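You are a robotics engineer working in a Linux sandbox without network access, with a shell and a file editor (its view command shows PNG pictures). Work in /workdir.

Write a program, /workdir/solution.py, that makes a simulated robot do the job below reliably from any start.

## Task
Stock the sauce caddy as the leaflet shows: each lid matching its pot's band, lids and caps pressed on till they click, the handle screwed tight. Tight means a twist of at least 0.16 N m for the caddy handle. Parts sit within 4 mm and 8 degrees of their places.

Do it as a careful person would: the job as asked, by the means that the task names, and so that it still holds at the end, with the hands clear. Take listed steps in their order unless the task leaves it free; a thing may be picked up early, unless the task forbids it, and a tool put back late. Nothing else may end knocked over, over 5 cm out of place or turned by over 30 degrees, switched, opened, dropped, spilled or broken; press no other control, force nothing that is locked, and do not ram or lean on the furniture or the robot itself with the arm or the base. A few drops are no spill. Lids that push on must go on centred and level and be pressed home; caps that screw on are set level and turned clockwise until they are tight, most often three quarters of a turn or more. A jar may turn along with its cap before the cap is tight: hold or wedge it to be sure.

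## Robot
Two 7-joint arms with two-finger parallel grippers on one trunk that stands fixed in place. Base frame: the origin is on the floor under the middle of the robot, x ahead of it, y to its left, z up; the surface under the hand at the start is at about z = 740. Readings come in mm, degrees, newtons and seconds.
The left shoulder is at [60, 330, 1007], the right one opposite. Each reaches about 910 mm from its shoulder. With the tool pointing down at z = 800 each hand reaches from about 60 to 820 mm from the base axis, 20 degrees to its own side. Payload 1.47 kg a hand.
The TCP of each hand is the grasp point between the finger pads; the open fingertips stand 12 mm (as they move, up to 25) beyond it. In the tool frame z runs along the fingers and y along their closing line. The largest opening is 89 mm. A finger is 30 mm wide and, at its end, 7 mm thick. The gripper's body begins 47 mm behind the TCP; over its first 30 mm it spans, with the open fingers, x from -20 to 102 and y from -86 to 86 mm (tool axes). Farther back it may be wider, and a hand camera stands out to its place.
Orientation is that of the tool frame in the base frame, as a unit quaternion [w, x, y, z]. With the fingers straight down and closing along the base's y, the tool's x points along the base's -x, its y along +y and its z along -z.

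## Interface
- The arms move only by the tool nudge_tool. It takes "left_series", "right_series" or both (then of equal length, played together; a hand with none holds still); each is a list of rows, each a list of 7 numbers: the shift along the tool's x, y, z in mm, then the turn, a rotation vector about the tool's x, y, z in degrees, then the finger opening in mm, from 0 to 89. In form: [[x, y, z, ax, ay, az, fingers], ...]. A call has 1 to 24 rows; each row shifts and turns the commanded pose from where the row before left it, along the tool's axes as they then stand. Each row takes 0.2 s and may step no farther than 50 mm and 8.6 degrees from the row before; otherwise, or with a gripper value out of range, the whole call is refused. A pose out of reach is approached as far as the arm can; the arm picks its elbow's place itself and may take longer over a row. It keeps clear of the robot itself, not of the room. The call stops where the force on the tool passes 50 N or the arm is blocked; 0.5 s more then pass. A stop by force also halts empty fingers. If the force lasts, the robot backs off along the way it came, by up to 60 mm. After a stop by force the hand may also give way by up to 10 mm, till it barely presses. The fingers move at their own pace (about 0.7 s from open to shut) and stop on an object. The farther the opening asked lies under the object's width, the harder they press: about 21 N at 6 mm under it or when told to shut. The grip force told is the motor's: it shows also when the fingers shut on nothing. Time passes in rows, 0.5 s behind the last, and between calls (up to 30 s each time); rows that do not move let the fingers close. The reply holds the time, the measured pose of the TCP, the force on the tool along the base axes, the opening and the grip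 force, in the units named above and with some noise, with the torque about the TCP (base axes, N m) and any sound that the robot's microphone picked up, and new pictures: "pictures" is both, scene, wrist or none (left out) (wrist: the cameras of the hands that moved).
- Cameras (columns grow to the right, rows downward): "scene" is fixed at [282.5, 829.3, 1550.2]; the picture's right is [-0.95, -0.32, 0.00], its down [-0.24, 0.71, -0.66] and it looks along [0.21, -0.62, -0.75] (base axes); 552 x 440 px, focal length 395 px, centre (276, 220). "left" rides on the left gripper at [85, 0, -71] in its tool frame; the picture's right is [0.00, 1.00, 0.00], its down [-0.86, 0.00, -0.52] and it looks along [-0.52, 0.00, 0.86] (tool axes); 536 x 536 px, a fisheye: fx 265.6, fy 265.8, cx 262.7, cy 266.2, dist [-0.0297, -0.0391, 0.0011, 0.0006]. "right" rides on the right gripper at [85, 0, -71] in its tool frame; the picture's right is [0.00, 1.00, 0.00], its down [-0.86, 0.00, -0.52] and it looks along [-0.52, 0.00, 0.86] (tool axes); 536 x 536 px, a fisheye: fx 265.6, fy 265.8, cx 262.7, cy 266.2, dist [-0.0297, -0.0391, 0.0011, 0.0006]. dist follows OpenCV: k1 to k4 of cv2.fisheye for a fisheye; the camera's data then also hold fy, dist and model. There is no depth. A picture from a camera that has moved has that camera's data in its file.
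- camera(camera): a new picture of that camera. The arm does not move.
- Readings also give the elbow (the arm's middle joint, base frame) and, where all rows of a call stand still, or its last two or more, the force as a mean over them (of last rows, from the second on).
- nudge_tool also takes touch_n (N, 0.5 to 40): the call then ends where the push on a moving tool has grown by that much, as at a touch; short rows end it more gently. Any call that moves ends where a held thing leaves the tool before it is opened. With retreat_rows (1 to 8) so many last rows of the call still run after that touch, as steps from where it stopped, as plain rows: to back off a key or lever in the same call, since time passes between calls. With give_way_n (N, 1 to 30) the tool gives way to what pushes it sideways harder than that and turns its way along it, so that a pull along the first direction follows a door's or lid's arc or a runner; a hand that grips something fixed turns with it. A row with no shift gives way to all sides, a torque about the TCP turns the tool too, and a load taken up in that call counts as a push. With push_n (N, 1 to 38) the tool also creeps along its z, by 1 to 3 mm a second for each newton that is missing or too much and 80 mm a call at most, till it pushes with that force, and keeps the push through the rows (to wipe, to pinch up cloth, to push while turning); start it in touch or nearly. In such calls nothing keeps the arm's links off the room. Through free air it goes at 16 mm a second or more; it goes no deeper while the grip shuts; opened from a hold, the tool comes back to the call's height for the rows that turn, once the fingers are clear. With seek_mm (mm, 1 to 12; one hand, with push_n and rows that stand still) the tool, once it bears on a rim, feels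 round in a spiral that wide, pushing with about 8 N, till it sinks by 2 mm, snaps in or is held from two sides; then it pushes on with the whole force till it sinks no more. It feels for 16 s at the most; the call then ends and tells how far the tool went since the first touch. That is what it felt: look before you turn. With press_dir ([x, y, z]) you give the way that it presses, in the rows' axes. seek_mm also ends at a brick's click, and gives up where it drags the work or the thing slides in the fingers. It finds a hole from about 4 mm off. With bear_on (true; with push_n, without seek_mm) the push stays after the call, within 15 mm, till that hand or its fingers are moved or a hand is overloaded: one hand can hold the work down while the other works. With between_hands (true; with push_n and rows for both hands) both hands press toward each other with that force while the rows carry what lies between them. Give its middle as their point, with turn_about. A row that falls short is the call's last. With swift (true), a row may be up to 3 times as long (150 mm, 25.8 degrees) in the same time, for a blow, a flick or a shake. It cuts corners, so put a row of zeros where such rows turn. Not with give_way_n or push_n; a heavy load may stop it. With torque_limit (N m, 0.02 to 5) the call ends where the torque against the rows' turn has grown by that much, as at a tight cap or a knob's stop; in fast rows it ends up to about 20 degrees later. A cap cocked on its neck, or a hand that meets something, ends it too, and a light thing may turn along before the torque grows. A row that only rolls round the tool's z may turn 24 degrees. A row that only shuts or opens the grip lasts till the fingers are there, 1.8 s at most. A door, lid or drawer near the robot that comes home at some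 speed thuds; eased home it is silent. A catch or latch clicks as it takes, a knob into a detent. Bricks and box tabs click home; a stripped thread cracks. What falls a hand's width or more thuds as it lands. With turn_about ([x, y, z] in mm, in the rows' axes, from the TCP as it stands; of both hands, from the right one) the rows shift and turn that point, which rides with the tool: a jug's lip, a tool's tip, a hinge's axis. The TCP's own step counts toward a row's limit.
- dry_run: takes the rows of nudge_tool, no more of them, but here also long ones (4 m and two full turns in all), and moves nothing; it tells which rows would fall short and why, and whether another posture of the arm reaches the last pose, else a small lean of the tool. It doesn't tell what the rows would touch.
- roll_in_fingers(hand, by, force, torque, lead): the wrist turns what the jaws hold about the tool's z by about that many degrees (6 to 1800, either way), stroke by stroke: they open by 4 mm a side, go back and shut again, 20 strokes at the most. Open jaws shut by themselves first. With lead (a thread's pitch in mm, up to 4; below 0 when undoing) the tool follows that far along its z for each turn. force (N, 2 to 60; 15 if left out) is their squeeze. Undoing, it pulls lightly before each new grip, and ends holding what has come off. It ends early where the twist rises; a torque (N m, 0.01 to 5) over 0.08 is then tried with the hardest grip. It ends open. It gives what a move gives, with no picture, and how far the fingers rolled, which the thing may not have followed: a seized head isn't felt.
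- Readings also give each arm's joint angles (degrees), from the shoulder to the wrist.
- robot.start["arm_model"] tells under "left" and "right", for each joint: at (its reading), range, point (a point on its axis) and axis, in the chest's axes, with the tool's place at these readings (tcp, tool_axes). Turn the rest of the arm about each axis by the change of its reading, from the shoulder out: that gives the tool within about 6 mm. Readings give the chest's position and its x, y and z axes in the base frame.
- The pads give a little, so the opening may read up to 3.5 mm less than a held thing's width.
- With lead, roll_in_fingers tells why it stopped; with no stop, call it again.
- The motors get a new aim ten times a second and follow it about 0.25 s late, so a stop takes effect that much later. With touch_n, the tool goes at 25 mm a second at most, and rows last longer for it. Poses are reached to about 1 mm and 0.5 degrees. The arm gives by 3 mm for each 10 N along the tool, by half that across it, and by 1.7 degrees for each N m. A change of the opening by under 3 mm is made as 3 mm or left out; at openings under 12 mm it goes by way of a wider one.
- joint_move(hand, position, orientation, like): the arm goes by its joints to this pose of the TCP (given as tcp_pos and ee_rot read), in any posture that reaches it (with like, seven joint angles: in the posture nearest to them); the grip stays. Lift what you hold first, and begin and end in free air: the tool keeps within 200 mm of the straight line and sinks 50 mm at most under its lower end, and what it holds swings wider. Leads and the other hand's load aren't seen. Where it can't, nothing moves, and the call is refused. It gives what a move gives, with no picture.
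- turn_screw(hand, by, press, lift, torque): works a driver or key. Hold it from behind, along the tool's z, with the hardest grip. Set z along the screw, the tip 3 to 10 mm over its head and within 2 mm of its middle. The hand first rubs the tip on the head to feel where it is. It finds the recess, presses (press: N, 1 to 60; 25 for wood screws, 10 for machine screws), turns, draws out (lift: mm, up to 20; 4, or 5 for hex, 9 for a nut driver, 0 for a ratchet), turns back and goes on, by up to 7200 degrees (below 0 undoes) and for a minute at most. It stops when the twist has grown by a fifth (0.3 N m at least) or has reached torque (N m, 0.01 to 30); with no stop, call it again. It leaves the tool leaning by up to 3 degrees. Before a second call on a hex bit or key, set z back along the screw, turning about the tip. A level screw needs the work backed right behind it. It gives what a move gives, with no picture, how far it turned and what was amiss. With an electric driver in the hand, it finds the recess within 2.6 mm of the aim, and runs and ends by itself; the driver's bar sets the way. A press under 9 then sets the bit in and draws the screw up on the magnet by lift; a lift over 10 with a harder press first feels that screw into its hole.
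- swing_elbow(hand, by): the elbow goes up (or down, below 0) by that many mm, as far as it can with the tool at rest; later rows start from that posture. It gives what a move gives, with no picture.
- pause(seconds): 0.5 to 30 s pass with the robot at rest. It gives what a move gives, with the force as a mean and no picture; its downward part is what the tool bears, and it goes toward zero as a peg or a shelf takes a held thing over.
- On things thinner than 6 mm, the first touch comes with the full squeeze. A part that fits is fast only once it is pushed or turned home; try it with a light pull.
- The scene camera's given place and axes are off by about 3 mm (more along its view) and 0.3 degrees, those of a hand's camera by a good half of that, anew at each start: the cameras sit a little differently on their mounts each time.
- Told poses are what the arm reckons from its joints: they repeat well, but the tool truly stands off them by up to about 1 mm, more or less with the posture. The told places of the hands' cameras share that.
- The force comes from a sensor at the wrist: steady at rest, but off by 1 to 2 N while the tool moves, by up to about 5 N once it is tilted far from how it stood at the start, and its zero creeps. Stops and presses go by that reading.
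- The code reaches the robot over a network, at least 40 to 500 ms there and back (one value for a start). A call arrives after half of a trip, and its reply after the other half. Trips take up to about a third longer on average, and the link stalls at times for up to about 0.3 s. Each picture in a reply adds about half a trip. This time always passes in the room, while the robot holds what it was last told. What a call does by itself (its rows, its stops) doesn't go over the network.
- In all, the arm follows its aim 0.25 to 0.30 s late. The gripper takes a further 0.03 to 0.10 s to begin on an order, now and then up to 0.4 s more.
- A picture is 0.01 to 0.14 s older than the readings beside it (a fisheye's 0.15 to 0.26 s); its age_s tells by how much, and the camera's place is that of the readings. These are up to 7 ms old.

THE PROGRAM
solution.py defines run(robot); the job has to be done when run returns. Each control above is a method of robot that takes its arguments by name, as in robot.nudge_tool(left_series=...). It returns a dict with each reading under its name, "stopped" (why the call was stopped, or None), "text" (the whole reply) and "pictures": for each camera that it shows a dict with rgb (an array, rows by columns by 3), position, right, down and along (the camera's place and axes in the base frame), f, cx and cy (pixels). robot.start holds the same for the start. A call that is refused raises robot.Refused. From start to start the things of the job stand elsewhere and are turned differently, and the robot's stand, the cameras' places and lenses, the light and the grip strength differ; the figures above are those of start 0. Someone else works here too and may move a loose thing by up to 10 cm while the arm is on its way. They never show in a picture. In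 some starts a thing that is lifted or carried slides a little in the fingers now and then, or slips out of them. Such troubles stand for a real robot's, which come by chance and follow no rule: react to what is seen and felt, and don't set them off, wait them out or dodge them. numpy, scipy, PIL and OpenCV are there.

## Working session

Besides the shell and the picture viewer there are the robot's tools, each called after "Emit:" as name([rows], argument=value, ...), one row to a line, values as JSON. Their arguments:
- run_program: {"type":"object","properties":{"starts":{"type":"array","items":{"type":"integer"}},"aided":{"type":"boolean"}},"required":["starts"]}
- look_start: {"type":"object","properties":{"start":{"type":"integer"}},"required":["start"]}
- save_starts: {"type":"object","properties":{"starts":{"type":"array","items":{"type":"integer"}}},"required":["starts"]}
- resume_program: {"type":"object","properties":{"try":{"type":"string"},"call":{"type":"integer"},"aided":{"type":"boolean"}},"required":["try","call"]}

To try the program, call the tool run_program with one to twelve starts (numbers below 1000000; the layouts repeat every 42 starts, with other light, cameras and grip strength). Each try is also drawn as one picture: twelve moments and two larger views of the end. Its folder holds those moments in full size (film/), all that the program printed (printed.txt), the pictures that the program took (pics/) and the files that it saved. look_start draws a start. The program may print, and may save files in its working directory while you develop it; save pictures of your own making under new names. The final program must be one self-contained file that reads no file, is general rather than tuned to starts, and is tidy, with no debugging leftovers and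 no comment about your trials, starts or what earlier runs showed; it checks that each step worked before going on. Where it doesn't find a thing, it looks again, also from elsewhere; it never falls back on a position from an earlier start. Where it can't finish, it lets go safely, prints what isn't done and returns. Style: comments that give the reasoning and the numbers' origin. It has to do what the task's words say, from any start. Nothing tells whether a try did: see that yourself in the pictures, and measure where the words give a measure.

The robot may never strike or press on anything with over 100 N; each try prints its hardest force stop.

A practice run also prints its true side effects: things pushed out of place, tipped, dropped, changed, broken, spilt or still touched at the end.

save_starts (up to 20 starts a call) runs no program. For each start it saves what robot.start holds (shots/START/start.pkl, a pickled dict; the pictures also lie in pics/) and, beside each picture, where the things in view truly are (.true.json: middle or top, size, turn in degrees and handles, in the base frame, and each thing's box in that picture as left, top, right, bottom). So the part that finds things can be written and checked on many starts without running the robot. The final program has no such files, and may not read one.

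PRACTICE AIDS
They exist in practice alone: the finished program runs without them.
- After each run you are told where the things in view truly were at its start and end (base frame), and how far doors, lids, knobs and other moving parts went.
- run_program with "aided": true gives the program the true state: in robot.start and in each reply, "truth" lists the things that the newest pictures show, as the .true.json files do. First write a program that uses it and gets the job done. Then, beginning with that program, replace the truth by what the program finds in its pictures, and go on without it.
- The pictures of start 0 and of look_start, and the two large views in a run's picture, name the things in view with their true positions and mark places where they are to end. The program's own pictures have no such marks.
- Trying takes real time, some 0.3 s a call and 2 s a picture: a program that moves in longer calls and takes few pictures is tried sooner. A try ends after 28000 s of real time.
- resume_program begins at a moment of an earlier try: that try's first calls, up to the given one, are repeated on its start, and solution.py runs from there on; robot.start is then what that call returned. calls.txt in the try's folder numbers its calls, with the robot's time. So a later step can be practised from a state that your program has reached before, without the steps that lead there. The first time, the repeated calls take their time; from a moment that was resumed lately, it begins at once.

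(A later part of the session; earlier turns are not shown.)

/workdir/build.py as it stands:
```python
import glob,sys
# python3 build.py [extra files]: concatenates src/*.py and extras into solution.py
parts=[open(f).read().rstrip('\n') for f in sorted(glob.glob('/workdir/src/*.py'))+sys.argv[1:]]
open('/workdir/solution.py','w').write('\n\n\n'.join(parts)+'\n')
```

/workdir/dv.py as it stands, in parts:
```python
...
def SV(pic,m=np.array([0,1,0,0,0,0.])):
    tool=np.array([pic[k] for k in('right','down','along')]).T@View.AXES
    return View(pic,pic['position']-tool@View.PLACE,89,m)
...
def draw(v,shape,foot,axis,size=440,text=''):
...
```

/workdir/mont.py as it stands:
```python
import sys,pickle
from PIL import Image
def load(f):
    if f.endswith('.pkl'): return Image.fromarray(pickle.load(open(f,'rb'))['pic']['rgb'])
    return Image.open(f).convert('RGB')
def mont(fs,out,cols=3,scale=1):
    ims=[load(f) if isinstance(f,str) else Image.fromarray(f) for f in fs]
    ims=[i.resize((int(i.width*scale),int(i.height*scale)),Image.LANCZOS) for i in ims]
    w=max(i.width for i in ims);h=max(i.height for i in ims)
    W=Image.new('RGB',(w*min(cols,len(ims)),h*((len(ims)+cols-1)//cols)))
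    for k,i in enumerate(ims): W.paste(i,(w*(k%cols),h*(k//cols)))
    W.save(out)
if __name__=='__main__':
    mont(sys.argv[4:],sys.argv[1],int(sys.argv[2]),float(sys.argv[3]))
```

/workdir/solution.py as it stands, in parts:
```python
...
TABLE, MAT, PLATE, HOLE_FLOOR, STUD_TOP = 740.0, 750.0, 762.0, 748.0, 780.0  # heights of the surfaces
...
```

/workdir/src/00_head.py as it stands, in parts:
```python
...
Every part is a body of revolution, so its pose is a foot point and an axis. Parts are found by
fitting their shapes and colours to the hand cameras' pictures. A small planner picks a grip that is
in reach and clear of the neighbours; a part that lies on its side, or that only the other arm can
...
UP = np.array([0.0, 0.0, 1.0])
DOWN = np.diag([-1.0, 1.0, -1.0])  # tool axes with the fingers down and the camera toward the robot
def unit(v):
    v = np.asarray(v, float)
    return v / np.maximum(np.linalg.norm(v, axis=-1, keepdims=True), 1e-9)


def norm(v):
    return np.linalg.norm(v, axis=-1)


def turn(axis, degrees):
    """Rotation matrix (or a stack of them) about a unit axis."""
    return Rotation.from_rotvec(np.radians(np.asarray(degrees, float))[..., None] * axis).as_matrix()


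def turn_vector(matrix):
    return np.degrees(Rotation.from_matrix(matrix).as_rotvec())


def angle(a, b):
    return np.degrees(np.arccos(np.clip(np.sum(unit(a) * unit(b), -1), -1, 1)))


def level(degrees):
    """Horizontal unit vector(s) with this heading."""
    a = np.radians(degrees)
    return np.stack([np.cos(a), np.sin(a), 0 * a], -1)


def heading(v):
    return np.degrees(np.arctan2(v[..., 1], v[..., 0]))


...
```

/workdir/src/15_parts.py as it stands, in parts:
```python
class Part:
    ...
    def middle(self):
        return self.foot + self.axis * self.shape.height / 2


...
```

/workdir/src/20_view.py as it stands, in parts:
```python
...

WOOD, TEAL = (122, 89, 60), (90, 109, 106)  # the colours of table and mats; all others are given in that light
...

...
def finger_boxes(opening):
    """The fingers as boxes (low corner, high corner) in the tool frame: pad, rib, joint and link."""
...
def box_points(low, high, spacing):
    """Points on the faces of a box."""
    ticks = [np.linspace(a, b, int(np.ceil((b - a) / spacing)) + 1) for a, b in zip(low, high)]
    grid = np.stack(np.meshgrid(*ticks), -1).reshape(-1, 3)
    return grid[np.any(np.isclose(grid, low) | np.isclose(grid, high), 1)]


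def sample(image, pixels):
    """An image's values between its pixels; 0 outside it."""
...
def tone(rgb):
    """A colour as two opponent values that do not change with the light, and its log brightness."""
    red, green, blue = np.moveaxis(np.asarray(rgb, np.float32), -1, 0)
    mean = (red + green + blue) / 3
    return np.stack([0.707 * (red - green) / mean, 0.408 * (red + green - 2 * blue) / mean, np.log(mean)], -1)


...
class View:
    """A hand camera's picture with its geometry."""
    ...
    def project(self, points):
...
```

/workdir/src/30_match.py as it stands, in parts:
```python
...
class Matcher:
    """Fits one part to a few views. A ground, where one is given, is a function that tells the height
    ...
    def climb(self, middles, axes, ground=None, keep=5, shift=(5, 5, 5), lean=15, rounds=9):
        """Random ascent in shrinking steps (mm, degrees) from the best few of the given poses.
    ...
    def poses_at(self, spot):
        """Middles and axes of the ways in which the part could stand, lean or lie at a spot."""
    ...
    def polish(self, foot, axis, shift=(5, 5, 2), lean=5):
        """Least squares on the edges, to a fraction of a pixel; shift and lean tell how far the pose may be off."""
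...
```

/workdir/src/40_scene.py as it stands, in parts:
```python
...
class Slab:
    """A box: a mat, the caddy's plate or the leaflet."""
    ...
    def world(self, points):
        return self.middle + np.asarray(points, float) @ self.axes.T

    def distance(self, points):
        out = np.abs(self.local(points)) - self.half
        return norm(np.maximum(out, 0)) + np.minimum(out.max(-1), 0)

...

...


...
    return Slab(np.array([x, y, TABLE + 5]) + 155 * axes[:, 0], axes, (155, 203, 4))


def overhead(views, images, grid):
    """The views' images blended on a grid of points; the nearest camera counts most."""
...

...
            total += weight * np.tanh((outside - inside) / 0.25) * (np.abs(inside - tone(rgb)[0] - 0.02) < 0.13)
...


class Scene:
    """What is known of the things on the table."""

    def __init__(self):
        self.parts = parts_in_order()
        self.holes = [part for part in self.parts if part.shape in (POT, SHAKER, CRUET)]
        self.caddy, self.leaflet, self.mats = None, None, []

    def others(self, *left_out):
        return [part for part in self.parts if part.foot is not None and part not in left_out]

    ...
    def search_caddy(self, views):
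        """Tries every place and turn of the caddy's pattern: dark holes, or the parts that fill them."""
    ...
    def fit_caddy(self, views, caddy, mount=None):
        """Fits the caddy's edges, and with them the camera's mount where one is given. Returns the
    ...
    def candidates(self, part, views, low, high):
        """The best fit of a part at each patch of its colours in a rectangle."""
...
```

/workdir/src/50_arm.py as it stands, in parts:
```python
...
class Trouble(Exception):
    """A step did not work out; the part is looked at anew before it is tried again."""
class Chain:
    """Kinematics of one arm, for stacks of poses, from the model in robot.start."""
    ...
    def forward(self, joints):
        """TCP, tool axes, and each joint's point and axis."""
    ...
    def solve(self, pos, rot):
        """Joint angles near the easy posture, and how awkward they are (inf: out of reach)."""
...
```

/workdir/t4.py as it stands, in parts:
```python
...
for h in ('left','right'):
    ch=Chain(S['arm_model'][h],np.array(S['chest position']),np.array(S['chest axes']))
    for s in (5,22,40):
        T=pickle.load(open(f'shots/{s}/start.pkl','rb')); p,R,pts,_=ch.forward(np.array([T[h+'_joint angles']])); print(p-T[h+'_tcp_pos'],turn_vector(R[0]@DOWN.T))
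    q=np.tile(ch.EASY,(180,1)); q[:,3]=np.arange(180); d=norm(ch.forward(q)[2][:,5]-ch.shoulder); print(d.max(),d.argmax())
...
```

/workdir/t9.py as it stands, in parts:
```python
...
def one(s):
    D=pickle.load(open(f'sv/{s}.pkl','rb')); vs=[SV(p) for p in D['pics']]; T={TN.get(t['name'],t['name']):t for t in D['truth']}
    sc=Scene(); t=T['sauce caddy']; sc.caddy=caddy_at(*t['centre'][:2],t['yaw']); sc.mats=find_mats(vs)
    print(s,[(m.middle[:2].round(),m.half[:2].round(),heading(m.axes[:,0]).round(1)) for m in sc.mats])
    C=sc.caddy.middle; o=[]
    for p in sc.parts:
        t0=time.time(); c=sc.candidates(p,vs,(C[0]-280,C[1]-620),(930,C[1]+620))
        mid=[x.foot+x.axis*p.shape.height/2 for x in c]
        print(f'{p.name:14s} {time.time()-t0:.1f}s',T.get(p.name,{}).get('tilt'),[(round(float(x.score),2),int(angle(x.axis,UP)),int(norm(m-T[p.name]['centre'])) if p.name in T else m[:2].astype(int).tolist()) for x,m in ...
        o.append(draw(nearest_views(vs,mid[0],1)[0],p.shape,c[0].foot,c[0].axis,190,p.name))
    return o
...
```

```bash
cd /workdir && python3 - <<'E'
s=open('src/40_scene.py').read()
a=s.index('def find_mats'); b=s.index('class Scene:')
s=s[:a]+'''def find_board(views, board_at, guess, reddest):
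    """Fits a mat or the leaflet, starting far and wide around a guess (x, y, yaw). Sun and shade shift
    their colours, but all along its rim such a board is less red than the wood beside it."""
    redness = [cv2.GaussianBlur(view.tones[..., 0], (0, 0), 1) for view in views]
    half = board_at(*guess).half * [1, 1, 0]
    rim = np.array([point for t in np.linspace(-0.9, 0.9, 12) for side in (-1, 1) for point in ((t, side, 0), (side, t, 0))])
    random, best = np.random.default_rng(0), np.array(guess, float)
    for size in np.geomspace(1, 0.02, 14):
        poses = np.vstack([best, best + random.normal(size=(120, 3)) * [60, 60, 12] * size])
        probes = rim * half + np.array([-1, 1])[:, None, None] * np.trunc(rim) * (1.5 + 60 * size)
        points = np.array([board_at(*pose).world(probes) for pose in poses])
        total, weights = 0, 1e-3
        for view, image in zip(views, redness):
            pixels = view.project(points)
            inside, outside = sample(image, pixels).transpose(1, 0, 2)
            weight = sample(view.free, pixels).min(1) / (norm(points[:, 0] - view.eye) / 300) ** 4
            total += weight * np.tanh((outside - inside) / 0.25) * (np.abs(inside - reddest + 0.13) < 0.13)
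            weights += weight
        scores = np.mean(total / weights, 1)
        best = poses[scores.argmax()]
    return board_at(*best) if scores.max() > 0.12 else None


'''+s[b:]
s=s.replace('''def overhead(views, images, grid, power=6):''','''def mat_at(x, y, yaw):
    return Slab((x, y, (TABLE + MAT) / 2), turn(UP, yaw), (125, 160, (MAT - TABLE) / 2))


def leaflet_at(x, y, yaw):
    """The leaflet, from the middle of its lower edge: 310 by 405 mm, leaning back by 31 degrees."""
    axes = turn(UP, yaw) @ turn(level(90), 31 - 90)
    return Slab(np.array([x, y, TABLE + 5]) + 155 * axes[:, 0], axes, (155, 203, 4))


def overhead(views, images, grid):''').replace('** power','** 6')
s=s.replace('def find_board(views, board_at, guess, reddest):','def find_board(views, board_at, guess, rgb):').replace('np.abs(inside - reddest + 0.13) < 0.13','np.abs(inside - tone(rgb)[0] - 0.02) < 0.13')
open('src/40_scene.py','w').write(s)
s=open('src/20_view.py').read()
s=s.replace("all others are given in that light","all others are given in that light\nPAPER = (190, 178, 168)")
open('src/20_view.py','w').write(s)
E
cat > t10.py <<'E'
from dv import *
o=[]
for s in map(int,sys.argv[1:]):
    D=pickle.load(open(f'sv/{s}.pkl','rb')); vs=[SV(p) for p in D['pics']]; t=D['truth'][0]; C=np.array(t['centre']); t0=time.time()
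    L=[find_board(v,leaflet_at,(C[0]+220,C[1],0),PAPER) for v in (vs[:2],vs)]; M=[find_board(vs,mat_at,(C[0]-20,C[1]+d,0),TEAL) for d in(310,-310)]
    print(s,*[None if l is None else '%d,%d,%d'%tuple(np.r_[(l.middle-C)[:2],heading(l.axes[:,0])].round()) for l in L+M],sep=' | ')
    if L[1]:
        im=D['scene']['rgb'].copy(); import geo
        for b in L[1:]+M:
            if b: cv2.polylines(im,[np.round(geo.project(D['scene'],b.world(np.array([[1,1,1],[1,-1,1],[-1,-1,1],[-1,1,1]])*b.half))).astype(np.int32)],True,(255,0,0),1)
        cv2.imwrite(f'v/b{s}.png',im[...,::-1])
print(time.time()-t0)
E
(python3 t10.py $(seq 0 20) > v/o1.txt & python3 t10.py $(seq 21 41) > v/o2.txt; wait; cat v/o1.txt v/o2.txt); python3 mont.py v/a.png 4 0.8 v/b{0,5,9,13,15,27,38,41}.png
```

```text
0 | 299,-7,1 | 304,18,0 | None | 9,-349,0
1 | 262,-15,-1 | 270,-13,-1 | -17,369,-3 | -34,-327,-5
2 | None | 268,25,3 | None | -28,-344,0
3 | 287,51,-12 | 289,52,-12 | -3,263,1 | None
4 | None | 337,19,-18 | 56,350,0 | 51,-355,-3
5 | 278,-139,0 | 279,-139,-1 | 24,284,5 | -24,-337,31
6 | 285,-13,3 | 286,7,3 | None | None
7 | 270,-23,-2 | 274,-25,-2 | -19,323,0 | -20,-361,0
8 | None | 304,-6,-1 | 5,331,0 | -7,-298,-1
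9 | 249,49,-7 | 250,34,-7 | 1,340,-3 | None
10 | 300,61,-10 | 299,45,-10 | -62,342,0 | -64,-354,-3
11 | 258,93,0 | 264,111,-1 | 0,347,0 | -20,-323,-4
12 | 250,-28,1 | 256,-6,0 | -31,259,0 | -36,-294,0
13 | 290,82,-2 | 291,65,-1 | -38,322,-19 | -1,-344,1
14 | 289,-2,4 | 293,-17,4 | 9,343,0 | None
15 | None | 252,-55,0 | None | None
16 | None | 308,35,9 | 9,344,0 | None
17 | 292,-88,2 | 296,-105,3 | -17,311,-3 | 1,-300,0
18 | 328,142,7 | 330,121,7 | 43,364,-1 | 42,-259,0
19 | 265,-51,5 | 267,-32,5 | None | None
20 | 387,-16,0 | 390,-32,-1 | 97,333,0 | 98,-352,0
0.5722899436950684
21 | None | None | 39,385,-1 | 61,-301,0
22 | None | 269,-59,12 | 5,346,-2 | -14,-344,1
23 | 281,71,-8 | 278,24,-8 | 13,281,0 | 13,-335,0
24 | None | 331,-38,7 | 37,287,0 | 37,-329,0
25 | None | 338,106,-3 | 50,300,0 | 50,-319,0
26 | None | 234,92,1 | -7,341,-2 | None
27 | 261,-22,1 | 264,-21,1 | -30,325,0 | -30,-361,0
28 | 347,-84,-1 | 347,-84,-1 | 48,339,-2 | 52,-280,0
29 | 286,38,6 | 291,14,7 | 9,275,0 | 7,-337,-1
30 | 271,29,-10 | 272,30,-10 | 8,347,0 | 8,-342,0
31 | None | 284,-33,-5 | -4,336,0 | 1,-354,-1
32 | 298,-31,4 | 302,-14,3 | 8,317,0 | 9,-301,0
33 | None | 325,112,-13 | 32,277,0 | 35,-276,0
34 | 276,-67,-6 | 278,-67,-7 | 13,344,0 | None
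35 | 285,10,0 | 283,-7,0 | 0,345,0 | None
36 | None | 312,53,8 | 49,330,-1 | -33,-341,0
37 | 384,-11,1 | 385,-11,0 | 95,339,0 | 97,-347,0
38 | 311,60,-16 | 316,75,-17 | 26,342,0 | 27,-346,0
39 | None | 280,-67,0 | 5,337,-4 | None
40 | 273,69,2 | 274,69,2 | -14,338,0 | -13,-348,0
41 | None | 285,-90,4 | -62,282,-6 | -62,-273,0
0.5886623859405518
```

View /workdir/v/a.png

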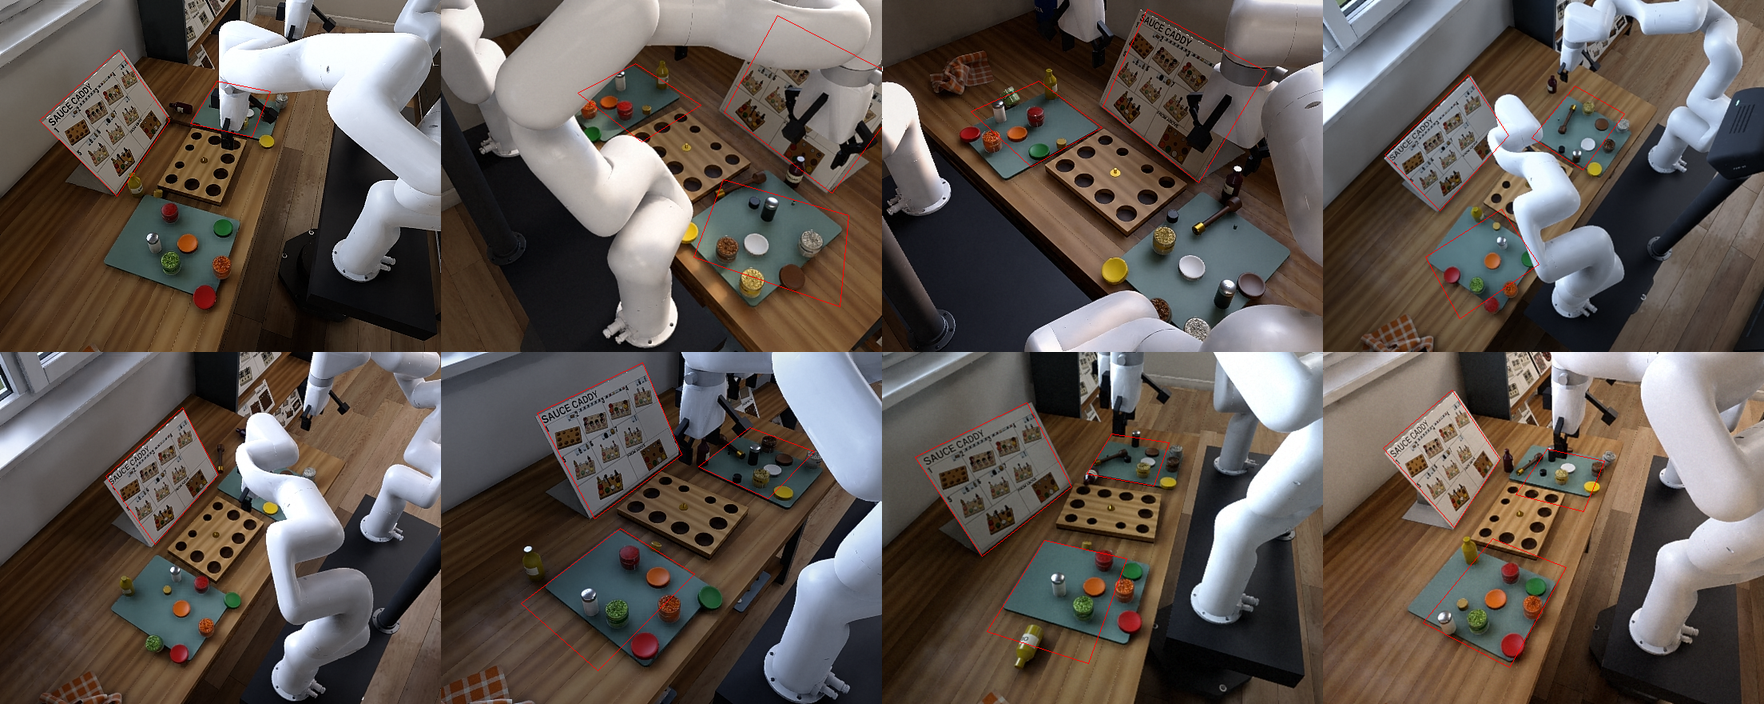

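```bash
cd /workdir && sed -i 's/(125, 160, (MAT/(160, 125, (MAT/; s/scores.max() > 0.12 else/scores.max() > 0.08 else/' src/40_scene.py && (python3 t10.py $(seq 0 20) > v/o1.txt & python3 t10.py $(seq 21 41) > v/o2.txt; wait; cat v/o1.txt v/o2.txt | cut -d'|' -f1,4,5 | paste - - -)
cat >> src/40_scene.py <<'E'

    def clearance(self, points, *left_out):
        """For each of a stack of point sets: its least distance from the surfaces, and from the things on them."""
        surfaces = points[..., 2] - TABLE
        for slab in self.mats + [self.caddy]:
            surfaces = np.minimum(surfaces, slab.distance(points))
        local = self.leaflet.local(points)  # its prop fills the room behind it; 8 mm for the error of the fit
        behind = np.stack([local[..., 0] - self.leaflet.half[0], np.abs(local[..., 1]) - self.leaflet.half[1] - 10, local[..., 2]])
        things = behind.max(0) - 8
        for part in self.others(*left_out):
            near = np.sum((points - part.middle) ** 2, -1) < (part.shape.size + 30) ** 2
            things[near] = np.minimum(things[near], part.shape.distance(points[near], part.foot, part.axis))
        return surfaces.min(-1), things.min(-1)
E
cat >> src/50_arm.py <<'E'

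CRUISE = 862.0  # hand and load travel above this: a cruet on a mat, the tallest loose thing, ends at 845
OPEN = 89.0
# Behind the fingers, in the tool frame: the palm, the gripper's barrel, the camera on its bracket, the wrist.
BODY = np.concatenate([box_points(*box) for box in (
    ((-21, -56, -80), (21, 56, -46), 15), ((-39, -54, -150), (39, 54, -72), 20),
    ((55, -28, -135), (104, 28, -55), 15), ((-45, -45, -300), (45, 45, -150), 45))])


def hand_points(*openings):
    """Points on the hand, in the tool frame, with the fingers at each of these openings."""
    return np.concatenate([BODY] + [box_points(*box, 8 if i < 2 else 14)
                                    for opening in openings for i, box in enumerate(finger_boxes(opening))])


def placed(points, pos, rot):
    """Points of the tool frame in the base frame, for one tool pose or a stack of them."""
    return pos[..., None, :] + points @ np.swapaxes(rot, -1, -2)


class Arm:
    """One arm: its moves, its readings and its camera."""

    def __init__(self, robot, name, scene):
        self.robot, self.name, self.scene = robot, name, scene
        start = robot.start
        self.chain = Chain(start["arm_model"][name], np.array(start["chest position"]), np.array(start["chest axes"]))
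        self.side = np.sign(self.chain.shoulder[1])
        self.mount = np.zeros(6)
        self.opening = OPEN
        self.load = np.zeros((0, 3))  # points on what the hand holds, in the tool frame
        self.heard = ""
        self.note(start)

    def note(self, reply):
        """Takes this arm's readings from a reply, and returns why the call stopped, if it did."""
        self.reply = reply
        self.pos, quat, self.joints, self.force, self.torque, self.width = (
            np.array(reply[f"{self.name}_{key}"], float)
            for key in ("tcp_pos", "ee_rot", "joint angles", "contact_force", "ft_torque", "width"))
        self.rot = Rotation.from_quat(np.roll(quat, -1)).as_matrix()
        self.heard += str(reply.get("heard") or "")
        return reply["stopped"]

    def play(self, rows, **options):
        series = [[*map(float, row), float(self.opening)] for row in rows]
        return self.note(self.robot.nudge_tool(**{self.name + "_series": series}, **options))

    def rows(self, shift, twist=(0, 0, 0), step=30):
        """Equal rows for a straight shift (base axes) with a turn (rotation vector, tool axes)."""
        count = int(np.clip(np.ceil(max(norm(shift) / step, norm(twist) / 8)), 1, 24))
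        turns = self.rot @ turn(unit(twist), norm(twist) * np.arange(count) / count)
        return [np.append(shift @ rot, twist) / count for rot in turns]

    def shift(self, shift, step=30, **options):
        return self.play(self.rows(shift, step=step), **options)

    def line(self, pos, rot, step=30, **options):
        """Goes straight to a pose through free air."""
        stopped = self.play(self.rows(pos - self.pos, turn_vector(self.rot.T @ rot), step), **options)
        if stopped or norm(self.pos - pos) > 5:
            raise Trouble(stopped or "the hand fell short of a pose")

    def set_fingers(self, opening):
        self.opening = opening
        self.play([np.zeros(6)] * 2)

    def view(self):
        return View(self.reply["pictures"][self.name], self.pos, self.width, self.mount)

    def look(self):
        """Two rows of rest first, since the picture is up to 0.26 s older than the pose."""
        self.play([np.zeros(6)] * 2, pictures="wrist")
        return self.view()

    def points(self):
        return np.concatenate([hand_points(self.opening), self.load])

    def above(self, pos, rot):
        """Where the hand joins the cruising height from a pose: straight above it, or drawn toward
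        the shoulder where the reach ends or the leaflet is in the way."""
        points = self.points()
        top = pos + UP * max(0, CRUISE - placed(points, pos, rot)[:, 2].min())
        options = top + np.outer([0, 10, 20, 35, 60, 100], unit((self.chain.shoulder - pos) * [1, 1, 0]))
        good = np.isfinite(self.chain.solve(options, np.tile(rot, (len(options), 1, 1)))[1])
        return options[np.argmax(good)]

    def rise(self):
        top = self.above(self.pos, self.rot)
        if top[2] > self.pos[2] + 3:
            self.line(top, self.rot)

    def travel(self, pos, rot):
        """Up to the cruising height, across by the joints, and down to a pose."""
        self.rise()
        top = self.above(pos, rot)
        self.cross(top, rot)
        if norm(top - pos) > 1:
            self.line(pos, rot)

    def cross(self, pos, rot, splits=3):
        """A joint move, which keeps the elbow up and the wrist off its stops. Its arc is checked
        first, and split at a higher or nearer point where it would come close to something."""
        joints = self.chain.solve(pos, rot)[0][0]
        path, turns = self.chain.forward(np.linspace(self.joints, joints, 21))[:2]
        points = placed(self.points(), path, turns)
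        room = points[..., 2].min(1) - CRUISE + 20
        if self.scene.leaflet:
            room = np.minimum(room, self.scene.clearance(points)[1])
        if splits and room.min() < min(14, room[0] - 3, room[-1] - 3):
            worst = np.clip(room.argmin(), 5, 15)
            inward = (self.chain.shoulder - path[worst]) * [1, 1, 0]
            via = path[worst] + (UP + unit(inward) * (norm(inward) > 400)) * (25 - room[worst])
            self.cross(via, turns[worst], splits - 1)
            self.cross(pos, rot, splits - 1)
            return
        try:
            stopped = self.note(self.robot.joint_move(
                hand=self.name, position=pos.tolist(), like=joints.tolist(),
                orientation=np.roll(Rotation.from_matrix(rot).as_quat(), 1).tolist()))
        except self.robot.Refused as refusal:
            stopped = str(refusal)
        if stopped:
            raise Trouble(stopped)

    def park(self):
        """Out to its own side, clear of the other arm."""
        pos = np.array([330, 520 * self.side, 1060])
        if norm(self.pos - pos) > 20:
            self.travel(pos, turn(UP, 180) @ DOWN)

    def viewpoint(self, target, distance, bearing):
        """A tool pose that shows a point from about this distance, with the camera on about this side of it."""
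        yaw, lean, slant, extra = (a.ravel() for a in np.meshgrid(
            np.arange(-180, 180, 20), (0, 15, 30, -15), (36, 20, 5), (0, 40, 90)))
        outward = unit((target - self.chain.shoulder) * [1, 1, 0])
        rot = turn(np.cross(outward, UP), lean) @ turn(UP, bearing + yaw + 180) @ DOWN
        sight = (rot @ level(90 + slant)[:, [0, 2, 1], None])[..., 0]
        pos = target - sight * (distance + extra)[:, None] - rot @ View.PLACE
        points = placed(hand_points(OPEN)[::3], pos, rot)
        cost = angle(-sight, unit(level(bearing) + 1.4 * UP)) / 15 + np.abs(lean) / 25 + (36 - slant) / 60 + extra / 40
        cost += 0.3 * self.chain.solve(pos, rot)[1] + 100 * (points[..., 2].min(1) < CRUISE - 12)
        cost += 100 * (self.scene.clearance(points)[1] < 15) + 100 * self.crowded(points)
        return (pos[cost.argmin()], rot[cost.argmin()]) if cost.min() < 100 else None

    def crowded(self, points):
        """Whether a hand comes near the arms' bases, or the camera pole between them."""
        posts = self.chain.shoulder[:2] * np.array([[1, 1], [1, 0], [1, -1]])
        return np.any([norm(points[..., :2] - post).min(-1) < 85 for post in posts], 0)
E
cat > src/70_job.py <<'E'
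# ---------------------------------------------------------------- looking around


class Lookout:
    """Moves the hand cameras about and keeps the scene up to date."""

    def __init__(self, robot):
        self.scene = Scene()
        self.arms = [Arm(robot, name, self.scene) for name in ("left", "right")]

    def use(self, arm):
        """Gives one arm the table."""
        for other in self.arms:
            if other is not arm:
                other.park()
        return arm

    def nearest_arm(self, point):
        return min(self.arms, key=lambda arm: norm(arm.chain.shoulder - point))

    def views_of(self, arm, target, distance, bearings):
        """Pictures of a point from these sides; a bearing of 0 is the side away from the shoulder."""
        views = []
        for bearing in bearings:
            pose = arm.viewpoint(target, distance, heading(target - arm.chain.shoulder) + bearing)
            if pose:
                self.use(arm).travel(*pose)
                views.append(arm.look())
        return views

    def first_look(self):
        """Finds caddy and leaflet from above the leaflet's top, where the hands can meet nothing."""
        scene, views = self.scene, [arm.view() for arm in self.arms]
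        for arm in self.arms:
            arm.line(np.append(arm.pos[:2], max(arm.pos[2], 1060)), arm.rot)
        for x, y in ((520, 220), (400, 150), (620, 330)):
            for arm in sorted(self.arms, key=lambda arm: arm.pos[1] * arm.side):
                arm.cross(np.array([x, y * arm.side, 1070.0]), turn(UP, 75 * arm.side) @ DOWN)
                views.append(arm.look())
            agreement, scene.caddy, _ = scene.search_caddy(views)
            scene.leaflet = find_board(views, leaflet_at, (*scene.caddy.middle[:2] + [220, 0], 0), PAPER)
            if agreement > 0.5 and scene.leaflet:
                return views
        raise Trouble("the caddy and its leaflet were not found")

    def calibrate(self, arm):
        """The caddy's holes, seen from four sides and two distances, tell how the camera sits on its mount."""
        target = self.scene.caddy.middle
        way = target - arm.chain.shoulder
        target = target - unit(way * [1, 1, 0]) * np.clip(norm(way[:2]) - 590, 0, 110)
        views = self.views_of(arm, target, 300, (-135, 45)) + self.views_of(arm, target, 225, (135, -45))
        agreement, caddy, mount = self.scene.fit_caddy(views, self.scene.caddy, arm.mount)
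        if agreement > 0.5:
            arm.mount, self.scene.caddy = mount, caddy
        return views

    def sweep(self, arm):
        """Pictures that cover this arm's side of the table."""
        views = []
        for x, y in ((-130, 230), (-130, 440), (60, 480), (60, 290), (230, 220), (230, 440)):
            target = self.scene.caddy.middle + [x, y * arm.side, 0]
            views += self.views_of(arm, target, 270, [-90 * arm.side * (-1) ** len(views)])
        return views

    def region(self):
        x, y, _ = self.scene.caddy.middle
        return (x - 300, y - 640), (x + 380, y + 640)

    def survey(self):
        scene = self.scene
        self.first_look()
        views = [view for arm in self.arms for view in self.calibrate(arm) + self.sweep(arm)]
        x, y, _ = scene.caddy.middle
        scene.leaflet = find_board(views, leaflet_at, (x + 220, y, 0), PAPER) or scene.leaflet
        scene.mats = [mat for side in (1, -1) if (mat := find_board(views, mat_at, (x - 20, y + 310 * side, 0), TEAL))]
        return views
E
cat > dev/collect.py <<'E'
import pickle,time
def pack(v): return dict(pic=v.picture,p=v.tcp,w=89,eye=v.eye,axes=v.axes)
def run(robot):
    L=Lookout(robot); sc=L.scene; views=L.survey(); out={'survey':[pack(v) for v in views],'truth':robot.start.get('truth'),'close':{}}
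    out['slabs']=[(b.middle,b.axes,b.half) for b in [sc.caddy,sc.leaflet]+sc.mats]
    print([a.mount.round(2).tolist() for a in L.arms])
    for p in sc.parts:
        c=sc.candidates(p,views,*L.region())[0]; p.foot,p.axis=c.foot,c.axis
    for p in sorted(sc.parts,key=lambda p:p.foot[1]):
        try: vs=L.views_of(L.nearest_arm(p.middle),p.middle,220,(-120,0,120))
        except Trouble as e: print(p.name,e); continue
        out['close'][p.name]=dict(foot=p.foot,axis=p.axis,views=[pack(v) for v in vs])
    pickle.dump(out,open('data.pkl','wb'))
E
python3 build.py dev/collect.py
```

```text
0 | -24,310,0 | -26,-313,0	1 | -56,338,-3 | -66,-290,-5	2 | -64,308,0 | -65,-310,0
3 | -42,298,1 | -24,-310,0	4 | 20,316,0 | 18,-319,-4	5 | -15,315,5 | -22,-310,0
6 | 12,287,-3 | 22,-322,0	7 | -55,289,0 | -57,-327,0	8 | -31,296,0 | -44,-332,-1
9 | -37,307,-4 | -33,-309,-1	10 | -23,308,0 | -28,-322,-3	11 | -37,313,0 | -54,-287,-5
12 | -67,293,0 | -70,-328,0	13 | -29,309,3 | -37,-311,1	14 | -26,308,0 | -27,-308,-2
15 | -22,294,2 | -24,-317,-1	16 | -27,311,0 | -23,-309,0	17 | -55,279,-3 | -35,-335,0
18 | 5,329,-1 | 5,-294,0	19 | -51,314,0 | -53,-307,0	20 | 59,300,0 | 62,-318,0
0.6088383197784424	21 | 3,351,-1 | 22,-269,0	22 | -34,314,-2 | -52,-312,1
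23 | -24,316,0 | -23,-302,0	24 | 0,321,0 | 1,-295,0	25 | 13,334,0 | 15,-284,0
26 | -44,309,-2 | -49,-310,0	27 | -66,291,0 | -66,-327,0	28 | 6,304,-2 | 17,-314,0
29 | -27,310,1 | -27,-303,0	30 | -28,313,1 | -27,-308,0	31 | -40,301,0 | -34,-320,-1
32 | -29,283,0 | -26,-335,0	33 | -5,311,0 | -1,-311,0	34 | -25,310,0 | -27,-313,5
35 | -37,310,0 | -40,-308,0	36 | 12,297,-1 | 3,-307,0	37 | 59,304,0 | 61,-314,0
38 | -10,307,0 | -9,-313,0	39 | -35,305,-4 | -41,-323,0	40 | -50,305,0 | -49,-313,0
41 | -24,313,-6 | -25,-306,0	0.6273477077484131	
```

Emit:
run_program(starts=[8,17], aided=true)

```text
start 8: the program ran to its end; ended at 474 s after 210 calls; force stops 0; side effects: none; picture: runs/015_start8/film.png
truly, at the start (base frame, mm): sauce caddy middle [535.0, 194.0, 760.0], turned -91.0 degrees; carrot pot middle [385.0, 490.0, 773.0], turned -90.0 degrees; celery pot middle [468.0, 600.0, 773.0], turned -165.0 degrees; onion pot middle [354.0, -307.0, 764.0], turned -174.0 degrees; garlic pot middle [466.0, -25.0, 773.0], turned 15.0 degrees; tomato pot middle [480.0, 397.0, 773.0], turned 46.0 degrees; walnut pot middle [336.0, -178.0, 773.0], turned -89.0 degrees; oil cruet middle [718.0, 678.0, 760.0], turned 138.0 degrees; vinegar cruet middle [723.0, -213.0, 760.0], turned 89.0 degrees; small salt shaker middle [543.0, 530.0, 783.0], turned -90.0 degrees; small pepper shaker middle [513.0, -213.0, 783.0], turned -43.0 degrees; orange pot lid middle [553.0, 618.0, 755.0], turned -89.0 degrees; green pot lid middle [345.0, 387.0, 754.0], turned 117.0 degrees; white pot lid middle [449.0, -138.0, 756.0], turned -91.0 degrees; yellow pot lid middle [360.0, -9.0, 755.0], turned -11.0 degrees; red pot lid middle [364.0, 587.0, 756.0], turned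 80.0 degrees
truly, at the end (base frame, mm): sauce caddy middle [535.0, 194.0, 760.0], turned -91.0 degrees; carrot pot middle [385.0, 490.0, 773.0], turned -90.0 degrees; celery pot middle [468.0, 600.0, 773.0], turned -165.0 degrees; onion pot middle [354.0, -307.0, 764.0], turned -174.0 degrees; garlic pot middle [466.0, -25.0, 773.0], turned 15.0 degrees; tomato pot middle [480.0, 397.0, 773.0], turned 46.0 degrees; walnut pot middle [336.0, -178.0, 773.0], turned -89.0 degrees; oil cruet middle [718.0, 678.0, 760.0], turned 138.0 degrees; small salt shaker middle [543.0, 530.0, 783.0], turned -90.0 degrees; small pepper shaker middle [513.0, -213.0, 783.0], turned -43.0 degrees; orange pot lid middle [553.0, 618.0, 755.0], turned -89.0 degrees; green pot lid middle [345.0, 387.0, 754.0], turned 117.0 degrees; white pot lid middle [449.0, -138.0, 756.0], turned -91.0 degrees; yellow pot lid middle [360.0, -9.0, 755.0], turned -11.0 degrees; red pot lid middle [364.0, 587.0, 756.0], turned 80.0 degrees; brown pot lid middle [447.0, -218.0, 756.0], turned -91.0 degrees
[[0.53, 0.5, 2.3, 0.03, 0.19, 0.1], [-1.93, -0.89, 2.8, -0.01, -0.04, -0.07]]

start 17: the program ran to its end; ended at 465 s after 213 calls; force stops 0; side effects: none; picture: runs/015_start17/film.png
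truly, at the start (base frame, mm): sauce caddy middle [537.0, 156.0, 760.0], turned 3.0 degrees; carrot pot middle [366.0, 440.0, 773.0], turned -93.0 degrees; celery pot middle [460.0, 557.0, 773.0], turned -88.0 degrees; onion pot middle [544.0, -321.0, 769.0], turned 58.0 degrees; garlic pot middle [463.0, -88.0, 773.0], turned 124.0 degrees; tomato pot middle [516.0, 426.0, 773.0], turned -95.0 degrees; walnut pot middle [327.0, -196.0, 769.0], turned 167.0 degrees; oil cruet middle [616.0, 441.0, 797.0], turned -155.0 degrees; vinegar cruet middle [694.0, -194.0, 787.0], turned 153.0 degrees; small salt shaker middle [522.0, 358.0, 783.0], turned 44.0 degrees; small pepper shaker middle [465.0, -269.0, 783.0], turned -35.0 degrees; orange pot lid middle [444.0, 436.0, 756.0], turned -93.0 degrees; green pot lid middle [428.0, 354.0, 756.0], turned -45.0 degrees; white pot lid middle [463.0, -180.0, 756.0], turned -90.0 degrees; yellow pot lid middle [345.0, -70.0, 753.0], turned 26.0 degrees; red pot lid middle [349.0, 540.0, 756.0], turned -170.0 degrees
truly, at the end (base frame, mm): sauce caddy middle [537.0, 156.0, 760.0], turned 3.0 degrees; carrot pot middle [366.0, 440.0, 773.0], turned -93.0 degrees; celery pot middle [460.0, 557.0, 773.0], turned -88.0 degrees; onion pot middle [544.0, -321.0, 769.0], turned 58.0 degrees; garlic pot middle [463.0, -88.0, 773.0], turned 124.0 degrees; tomato pot middle [516.0, 426.0, 773.0], turned -95.0 degrees; walnut pot middle [327.0, -196.0, 769.0], turned 167.0 degrees; oil cruet middle [616.0, 441.0, 797.0], turned -155.0 degrees; small salt shaker middle [522.0, 358.0, 783.0], turned 44.0 degrees; small pepper shaker middle [465.0, -269.0, 783.0], turned -35.0 degrees; orange pot lid middle [444.0, 436.0, 756.0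], turned -93.0 degrees; green pot lid middle [428.0, 354.0, 756.0], turned -45.0 degrees; white pot lid middle [463.0, -180.0, 756.0], turned -90.0 degrees; yellow pot lid middle [345.0, -70.0, 753.0], turned 26.0 degrees; red pot lid middle [349.0, 540.0, 756.0], turned -170.0 degrees; brown pot lid middle [543.0, -138.0, 756.0], turned -96.0 degrees
[[0.2, -1.96, 1.15, -0.08, 0.04, 0.35], [0.18, 1.29, 1.64, 0.12, 0.22, 0.04]]
```

```bash
cd /workdir
cat >> dv.py <<'E'
TN={'orange pot lid':'carrot lid','green pot lid':'celery lid','white pot lid':'onion lid','yellow pot lid':'garlic lid','red pot lid':'tomato lid','brown pot lid':'walnut lid','small salt shaker':'salt shaker','small pepper shaker':'pepper shaker'}
def UV(d):
    tool=np.array([d['pic'][k] for k in('right','down','along')]).T@View.AXES
    m=np.r_[tool.T@(d['eye']-d['p'])-View.PLACE,turn_vector(View.AXES.T@d['axes']@tool)]
    return View(d['pic'],d['p'],d['w'],m)
def load(f):
    D=pickle.load(open(f,'rb')); sc=Scene(); sc.caddy,sc.leaflet,*sc.mats=[Slab(*b) for b in D['slabs']]
    for p in sc.parts:
        if p.name in D['close']: c=D['close'][p.name]; p.foot,p.axis=c['foot'],c['axis']
    D['T']={TN.get(t['name'],t['name']):t for t in D['truth'] or []}
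    return D,sc
E
cat > t11.py <<'E'
from dv import *
o=[]
for f in sys.argv[1:]:
  D,sc=load(f)
  for p in sc.parts:
    vs=[UV(d) for d in D['close'][p.name]['views']]; t0=time.time()
    m=Matcher(p,vs,sc.others(p)); c=m.climb(*m.poses_at(p.middle),sc.ground,keep=6); q=m.polish(c[0].foot,c[0].axis); p.foot,p.axis=q.foot,q.axis
    t=D['T'].get(p.name)
    print(f'{p.name:14s} {time.time()-t0:.1f}s',[(round(float(x.score),2),int(angle(x.axis,UP))) for x in c[:4]],'->',round(q.score,2),round(angle(q.axis,UP),1),t and t['tilt'],(p.middle-(t['centre'] if t else 0)).round(1))
    D['close'][p.name].update(foot=q.foot,axis=q.axis)
    if p.name in('onion pot','walnut pot','oil cap','vinegar cap'): o+=[draw(v,p.shape,q.foot,q.axis,300,p.name) for v in vs]
  pickle.dump(D,open(f.replace('data','fit'),'wb'))
mont(o,'v/a.png',6)
E
python3 t11.py runs/015_start{8,17}/data.pkl
```

```text
carrot pot     0.4s [(0.38, 0), (0.31, 45), (0.31, 76), (0.3, 88)] -> 0.37 1.6 0 [-2.1  1.4 -0.5]
celery pot     0.4s [(0.56, 0), (0.55, 0), (0.55, 0), (0.55, 0)] -> 0.6 1.4 0 [ 0.2  0.6 -2.7]
onion pot      0.4s [(0.46, 3), (0.45, 86), (0.42, 42), (0.42, 38)] -> 0.47 4.5 90 [-1.4  1.2 -1.1]
garlic pot     0.4s [(0.6, 0), (0.59, 0), (0.58, 0), (0.46, 92)] -> 0.62 2.7 0 [ 0.3 -0.4 -2.1]
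tomato pot     0.4s [(0.53, 0), (0.51, 1), (0.48, 2), (0.41, 41)] -> 0.57 1.7 0 [ 0.3  0.2 -2.7]
walnut pot     0.4s [(0.35, 0), (0.32, 87), (0.32, 65), (0.3, 71)] -> 0.38 2.5 0 [-0.5 -0.5 -3. ]
carrot lid     0.2s [(0.54, 126), (0.54, 51), (0.54, 52), (0.53, 81)] -> 0.52 126.1 21 [-165.3 -126.5   19.9]
celery lid     0.2s [(0.54, 16), (0.54, 16), (0.54, 16), (0.54, 15)] -> 0.54 17.8 18 [-0.5  0.6 -1.9]
onion lid      0.2s [(0.68, 0), (0.68, 0), (0.67, 1), (0.67, 0)] -> 0.66 0.3 0 [ 0.  -0.2 -1.8]
garlic lid     0.2s [(0.5, 18), (0.5, 18), (0.49, 18), (0.49, 15)] -> 0.49 19.7 20 [-0.2  0.3 -1.2]
tomato lid     0.2s [(0.45, 0), (0.45, 4), (0.45, 0), (0.44, 1)] -> 0.46 0.5 0 [ 0.1  0.3 -1.9]
walnut lid     0.2s [(0.42, 59), (0.4, 42), (0.4, 67), (0.4, 107)] -> 0.41 57.7 None [ 333.1 -177.5  777.1]
salt shaker    0.3s [(0.74, 0), (0.74, 0), (0.74, 0), (0.73, 1)] -> 0.75 0.2 0 [0.  0.3 0.8]
pepper shaker  0.2s [(0.67, 0), (0.66, 1), (0.36, 35), (0.3, 89)] -> 0.68 0.4 0 [-0.6 -0.5  0.6]
oil cruet      0.2s [(0.57, 90), (0.53, 90), (0.47, 102), (0.42, 90)] -> 0.6 90.3 90 [ 0.4  0.3 -2.2]
vinegar cruet  0.2s [(0.44, 90), (0.44, 91), (0.43, 90), (0.34, 89)] -> 0.44 91.5 90 [-0.4 -0.4 -0.1]
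oil cap        0.1s [(0.61, 0), (0.56, 89), (0.54, 116), (0.53, 89)] -> 0.64 1.9 None [549.3 475.3 757.6]
vinegar cap    0.1s [(0.61, 0), (0.56, 89), (0.55, 119), (0.54, 88)] -> 0.64 0.2 None [ 356.4 -112.3  757.8]
handle         0.2s [(0.52, 79), (0.38, 82), (0.37, 83), (0.34, 92)] -> 0.5 79.6 None [670.2 -50.9 761.4]
carrot pot     0.3s [(0.49, 0), (0.48, 0), (0.37, 86), (0.36, 70)] -> 0.49 2.6 0 [-0.2  1.  -1.5]
celery pot     0.3s [(0.57, 0), (0.57, 0), (0.56, 0), (0.56, 8)] -> 0.6 1.1 0 [-0.7  1.3 -2.6]
onion pot      0.3s [(0.53, 17), (0.53, 18), (0.53, 23), (0.52, 21)] -> 0.53 17.4 19 [ 1.1  0.8 -1.3]
garlic pot     0.3s [(0.62, 0), (0.6, 1), (0.46, 95), (0.46, 96)] -> 0.65 1.5 0 [-0.3 -0.2 -2.8]
tomato pot     0.3s [(0.56, 0), (0.42, 49), (0.42, 45), (0.4, 47)] -> 0.59 0.2 0 [-0.6  1.1 -2.3]
walnut pot     0.3s [(0.46, 17), (0.46, 19), (0.46, 18), (0.46, 23)] -> 0.49 18.9 20 [-0.5  0.  -2.8]
carrot lid     0.2s [(0.48, 52), (0.48, 121), (0.47, 78), (0.47, 52)] -> 0.47 53.9 0 [-77.4   1.5  18.6]
celery lid     0.2s [(0.59, 0), (0.59, 0), (0.59, 0), (0.58, 0)] -> 0.6 0.4 0 [-0.5  0.2 -1.9]
onion lid      0.2s [(0.67, 0), (0.67, 0), (0.66, 0), (0.66, 1)] -> 0.66 1.0 0 [-0.3  0.1 -1.5]
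garlic lid     0.2s [(0.57, 13), (0.56, 13), (0.56, 13), (0.56, 13)] -> 0.54 14.7 15 [ 0.3  0.2 -1.6]
tomato lid     0.2s [(0.45, 0), (0.44, 0), (0.44, 1), (0.42, 7)] -> 0.44 0.4 0 [-0.3 -0.  -1.9]
walnut lid     0.2s [(0.54, 0), (0.53, 0), (0.53, 0), (0.52, 1)] -> 0.56 0.4 None [ 542.7 -137.7  754.1]
salt shaker    0.2s [(0.63, 0), (0.48, 13), (0.35, 106), (0.35, 69)] -> 0.65 0.2 0 [-0.   0.6  0.7]
pepper shaker  0.2s [(0.66, 0), (0.49, 13), (0.47, 11), (0.39, 26)] -> 0.66 0.7 0 [-0.3  0.4  0.2]
oil cruet      0.2s [(0.62, 0), (0.61, 0), (0.6, 1), (0.59, 2)] -> 0.62 0.5 0 [ 0.1  0.9 -0.6]
vinegar cruet  0.2s [(0.47, 0), (0.47, 0), (0.46, 1), (0.46, 0)] -> 0.5 1.2 0 [ 0.5  1.1 -1.5]
oil cap        0.1s [(0.73, 107), (0.71, 73), (0.69, 69), (0.63, 38)] -> 0.72 106.4 None [530.7 575.5 753.2]
vinegar cap    0.1s [(0.1, 111), (0.09, 116), (0.07, 18), (0.07, 96)] -> 0.1 113.0 None [ 274.1 -384.5  755.5]
handle         0.2s [(0.57, 92), (0.44, 92), (0.44, 92), (0.35, 82)] -> 0.59 93.3 None [575.  -60.6 757.8]
```

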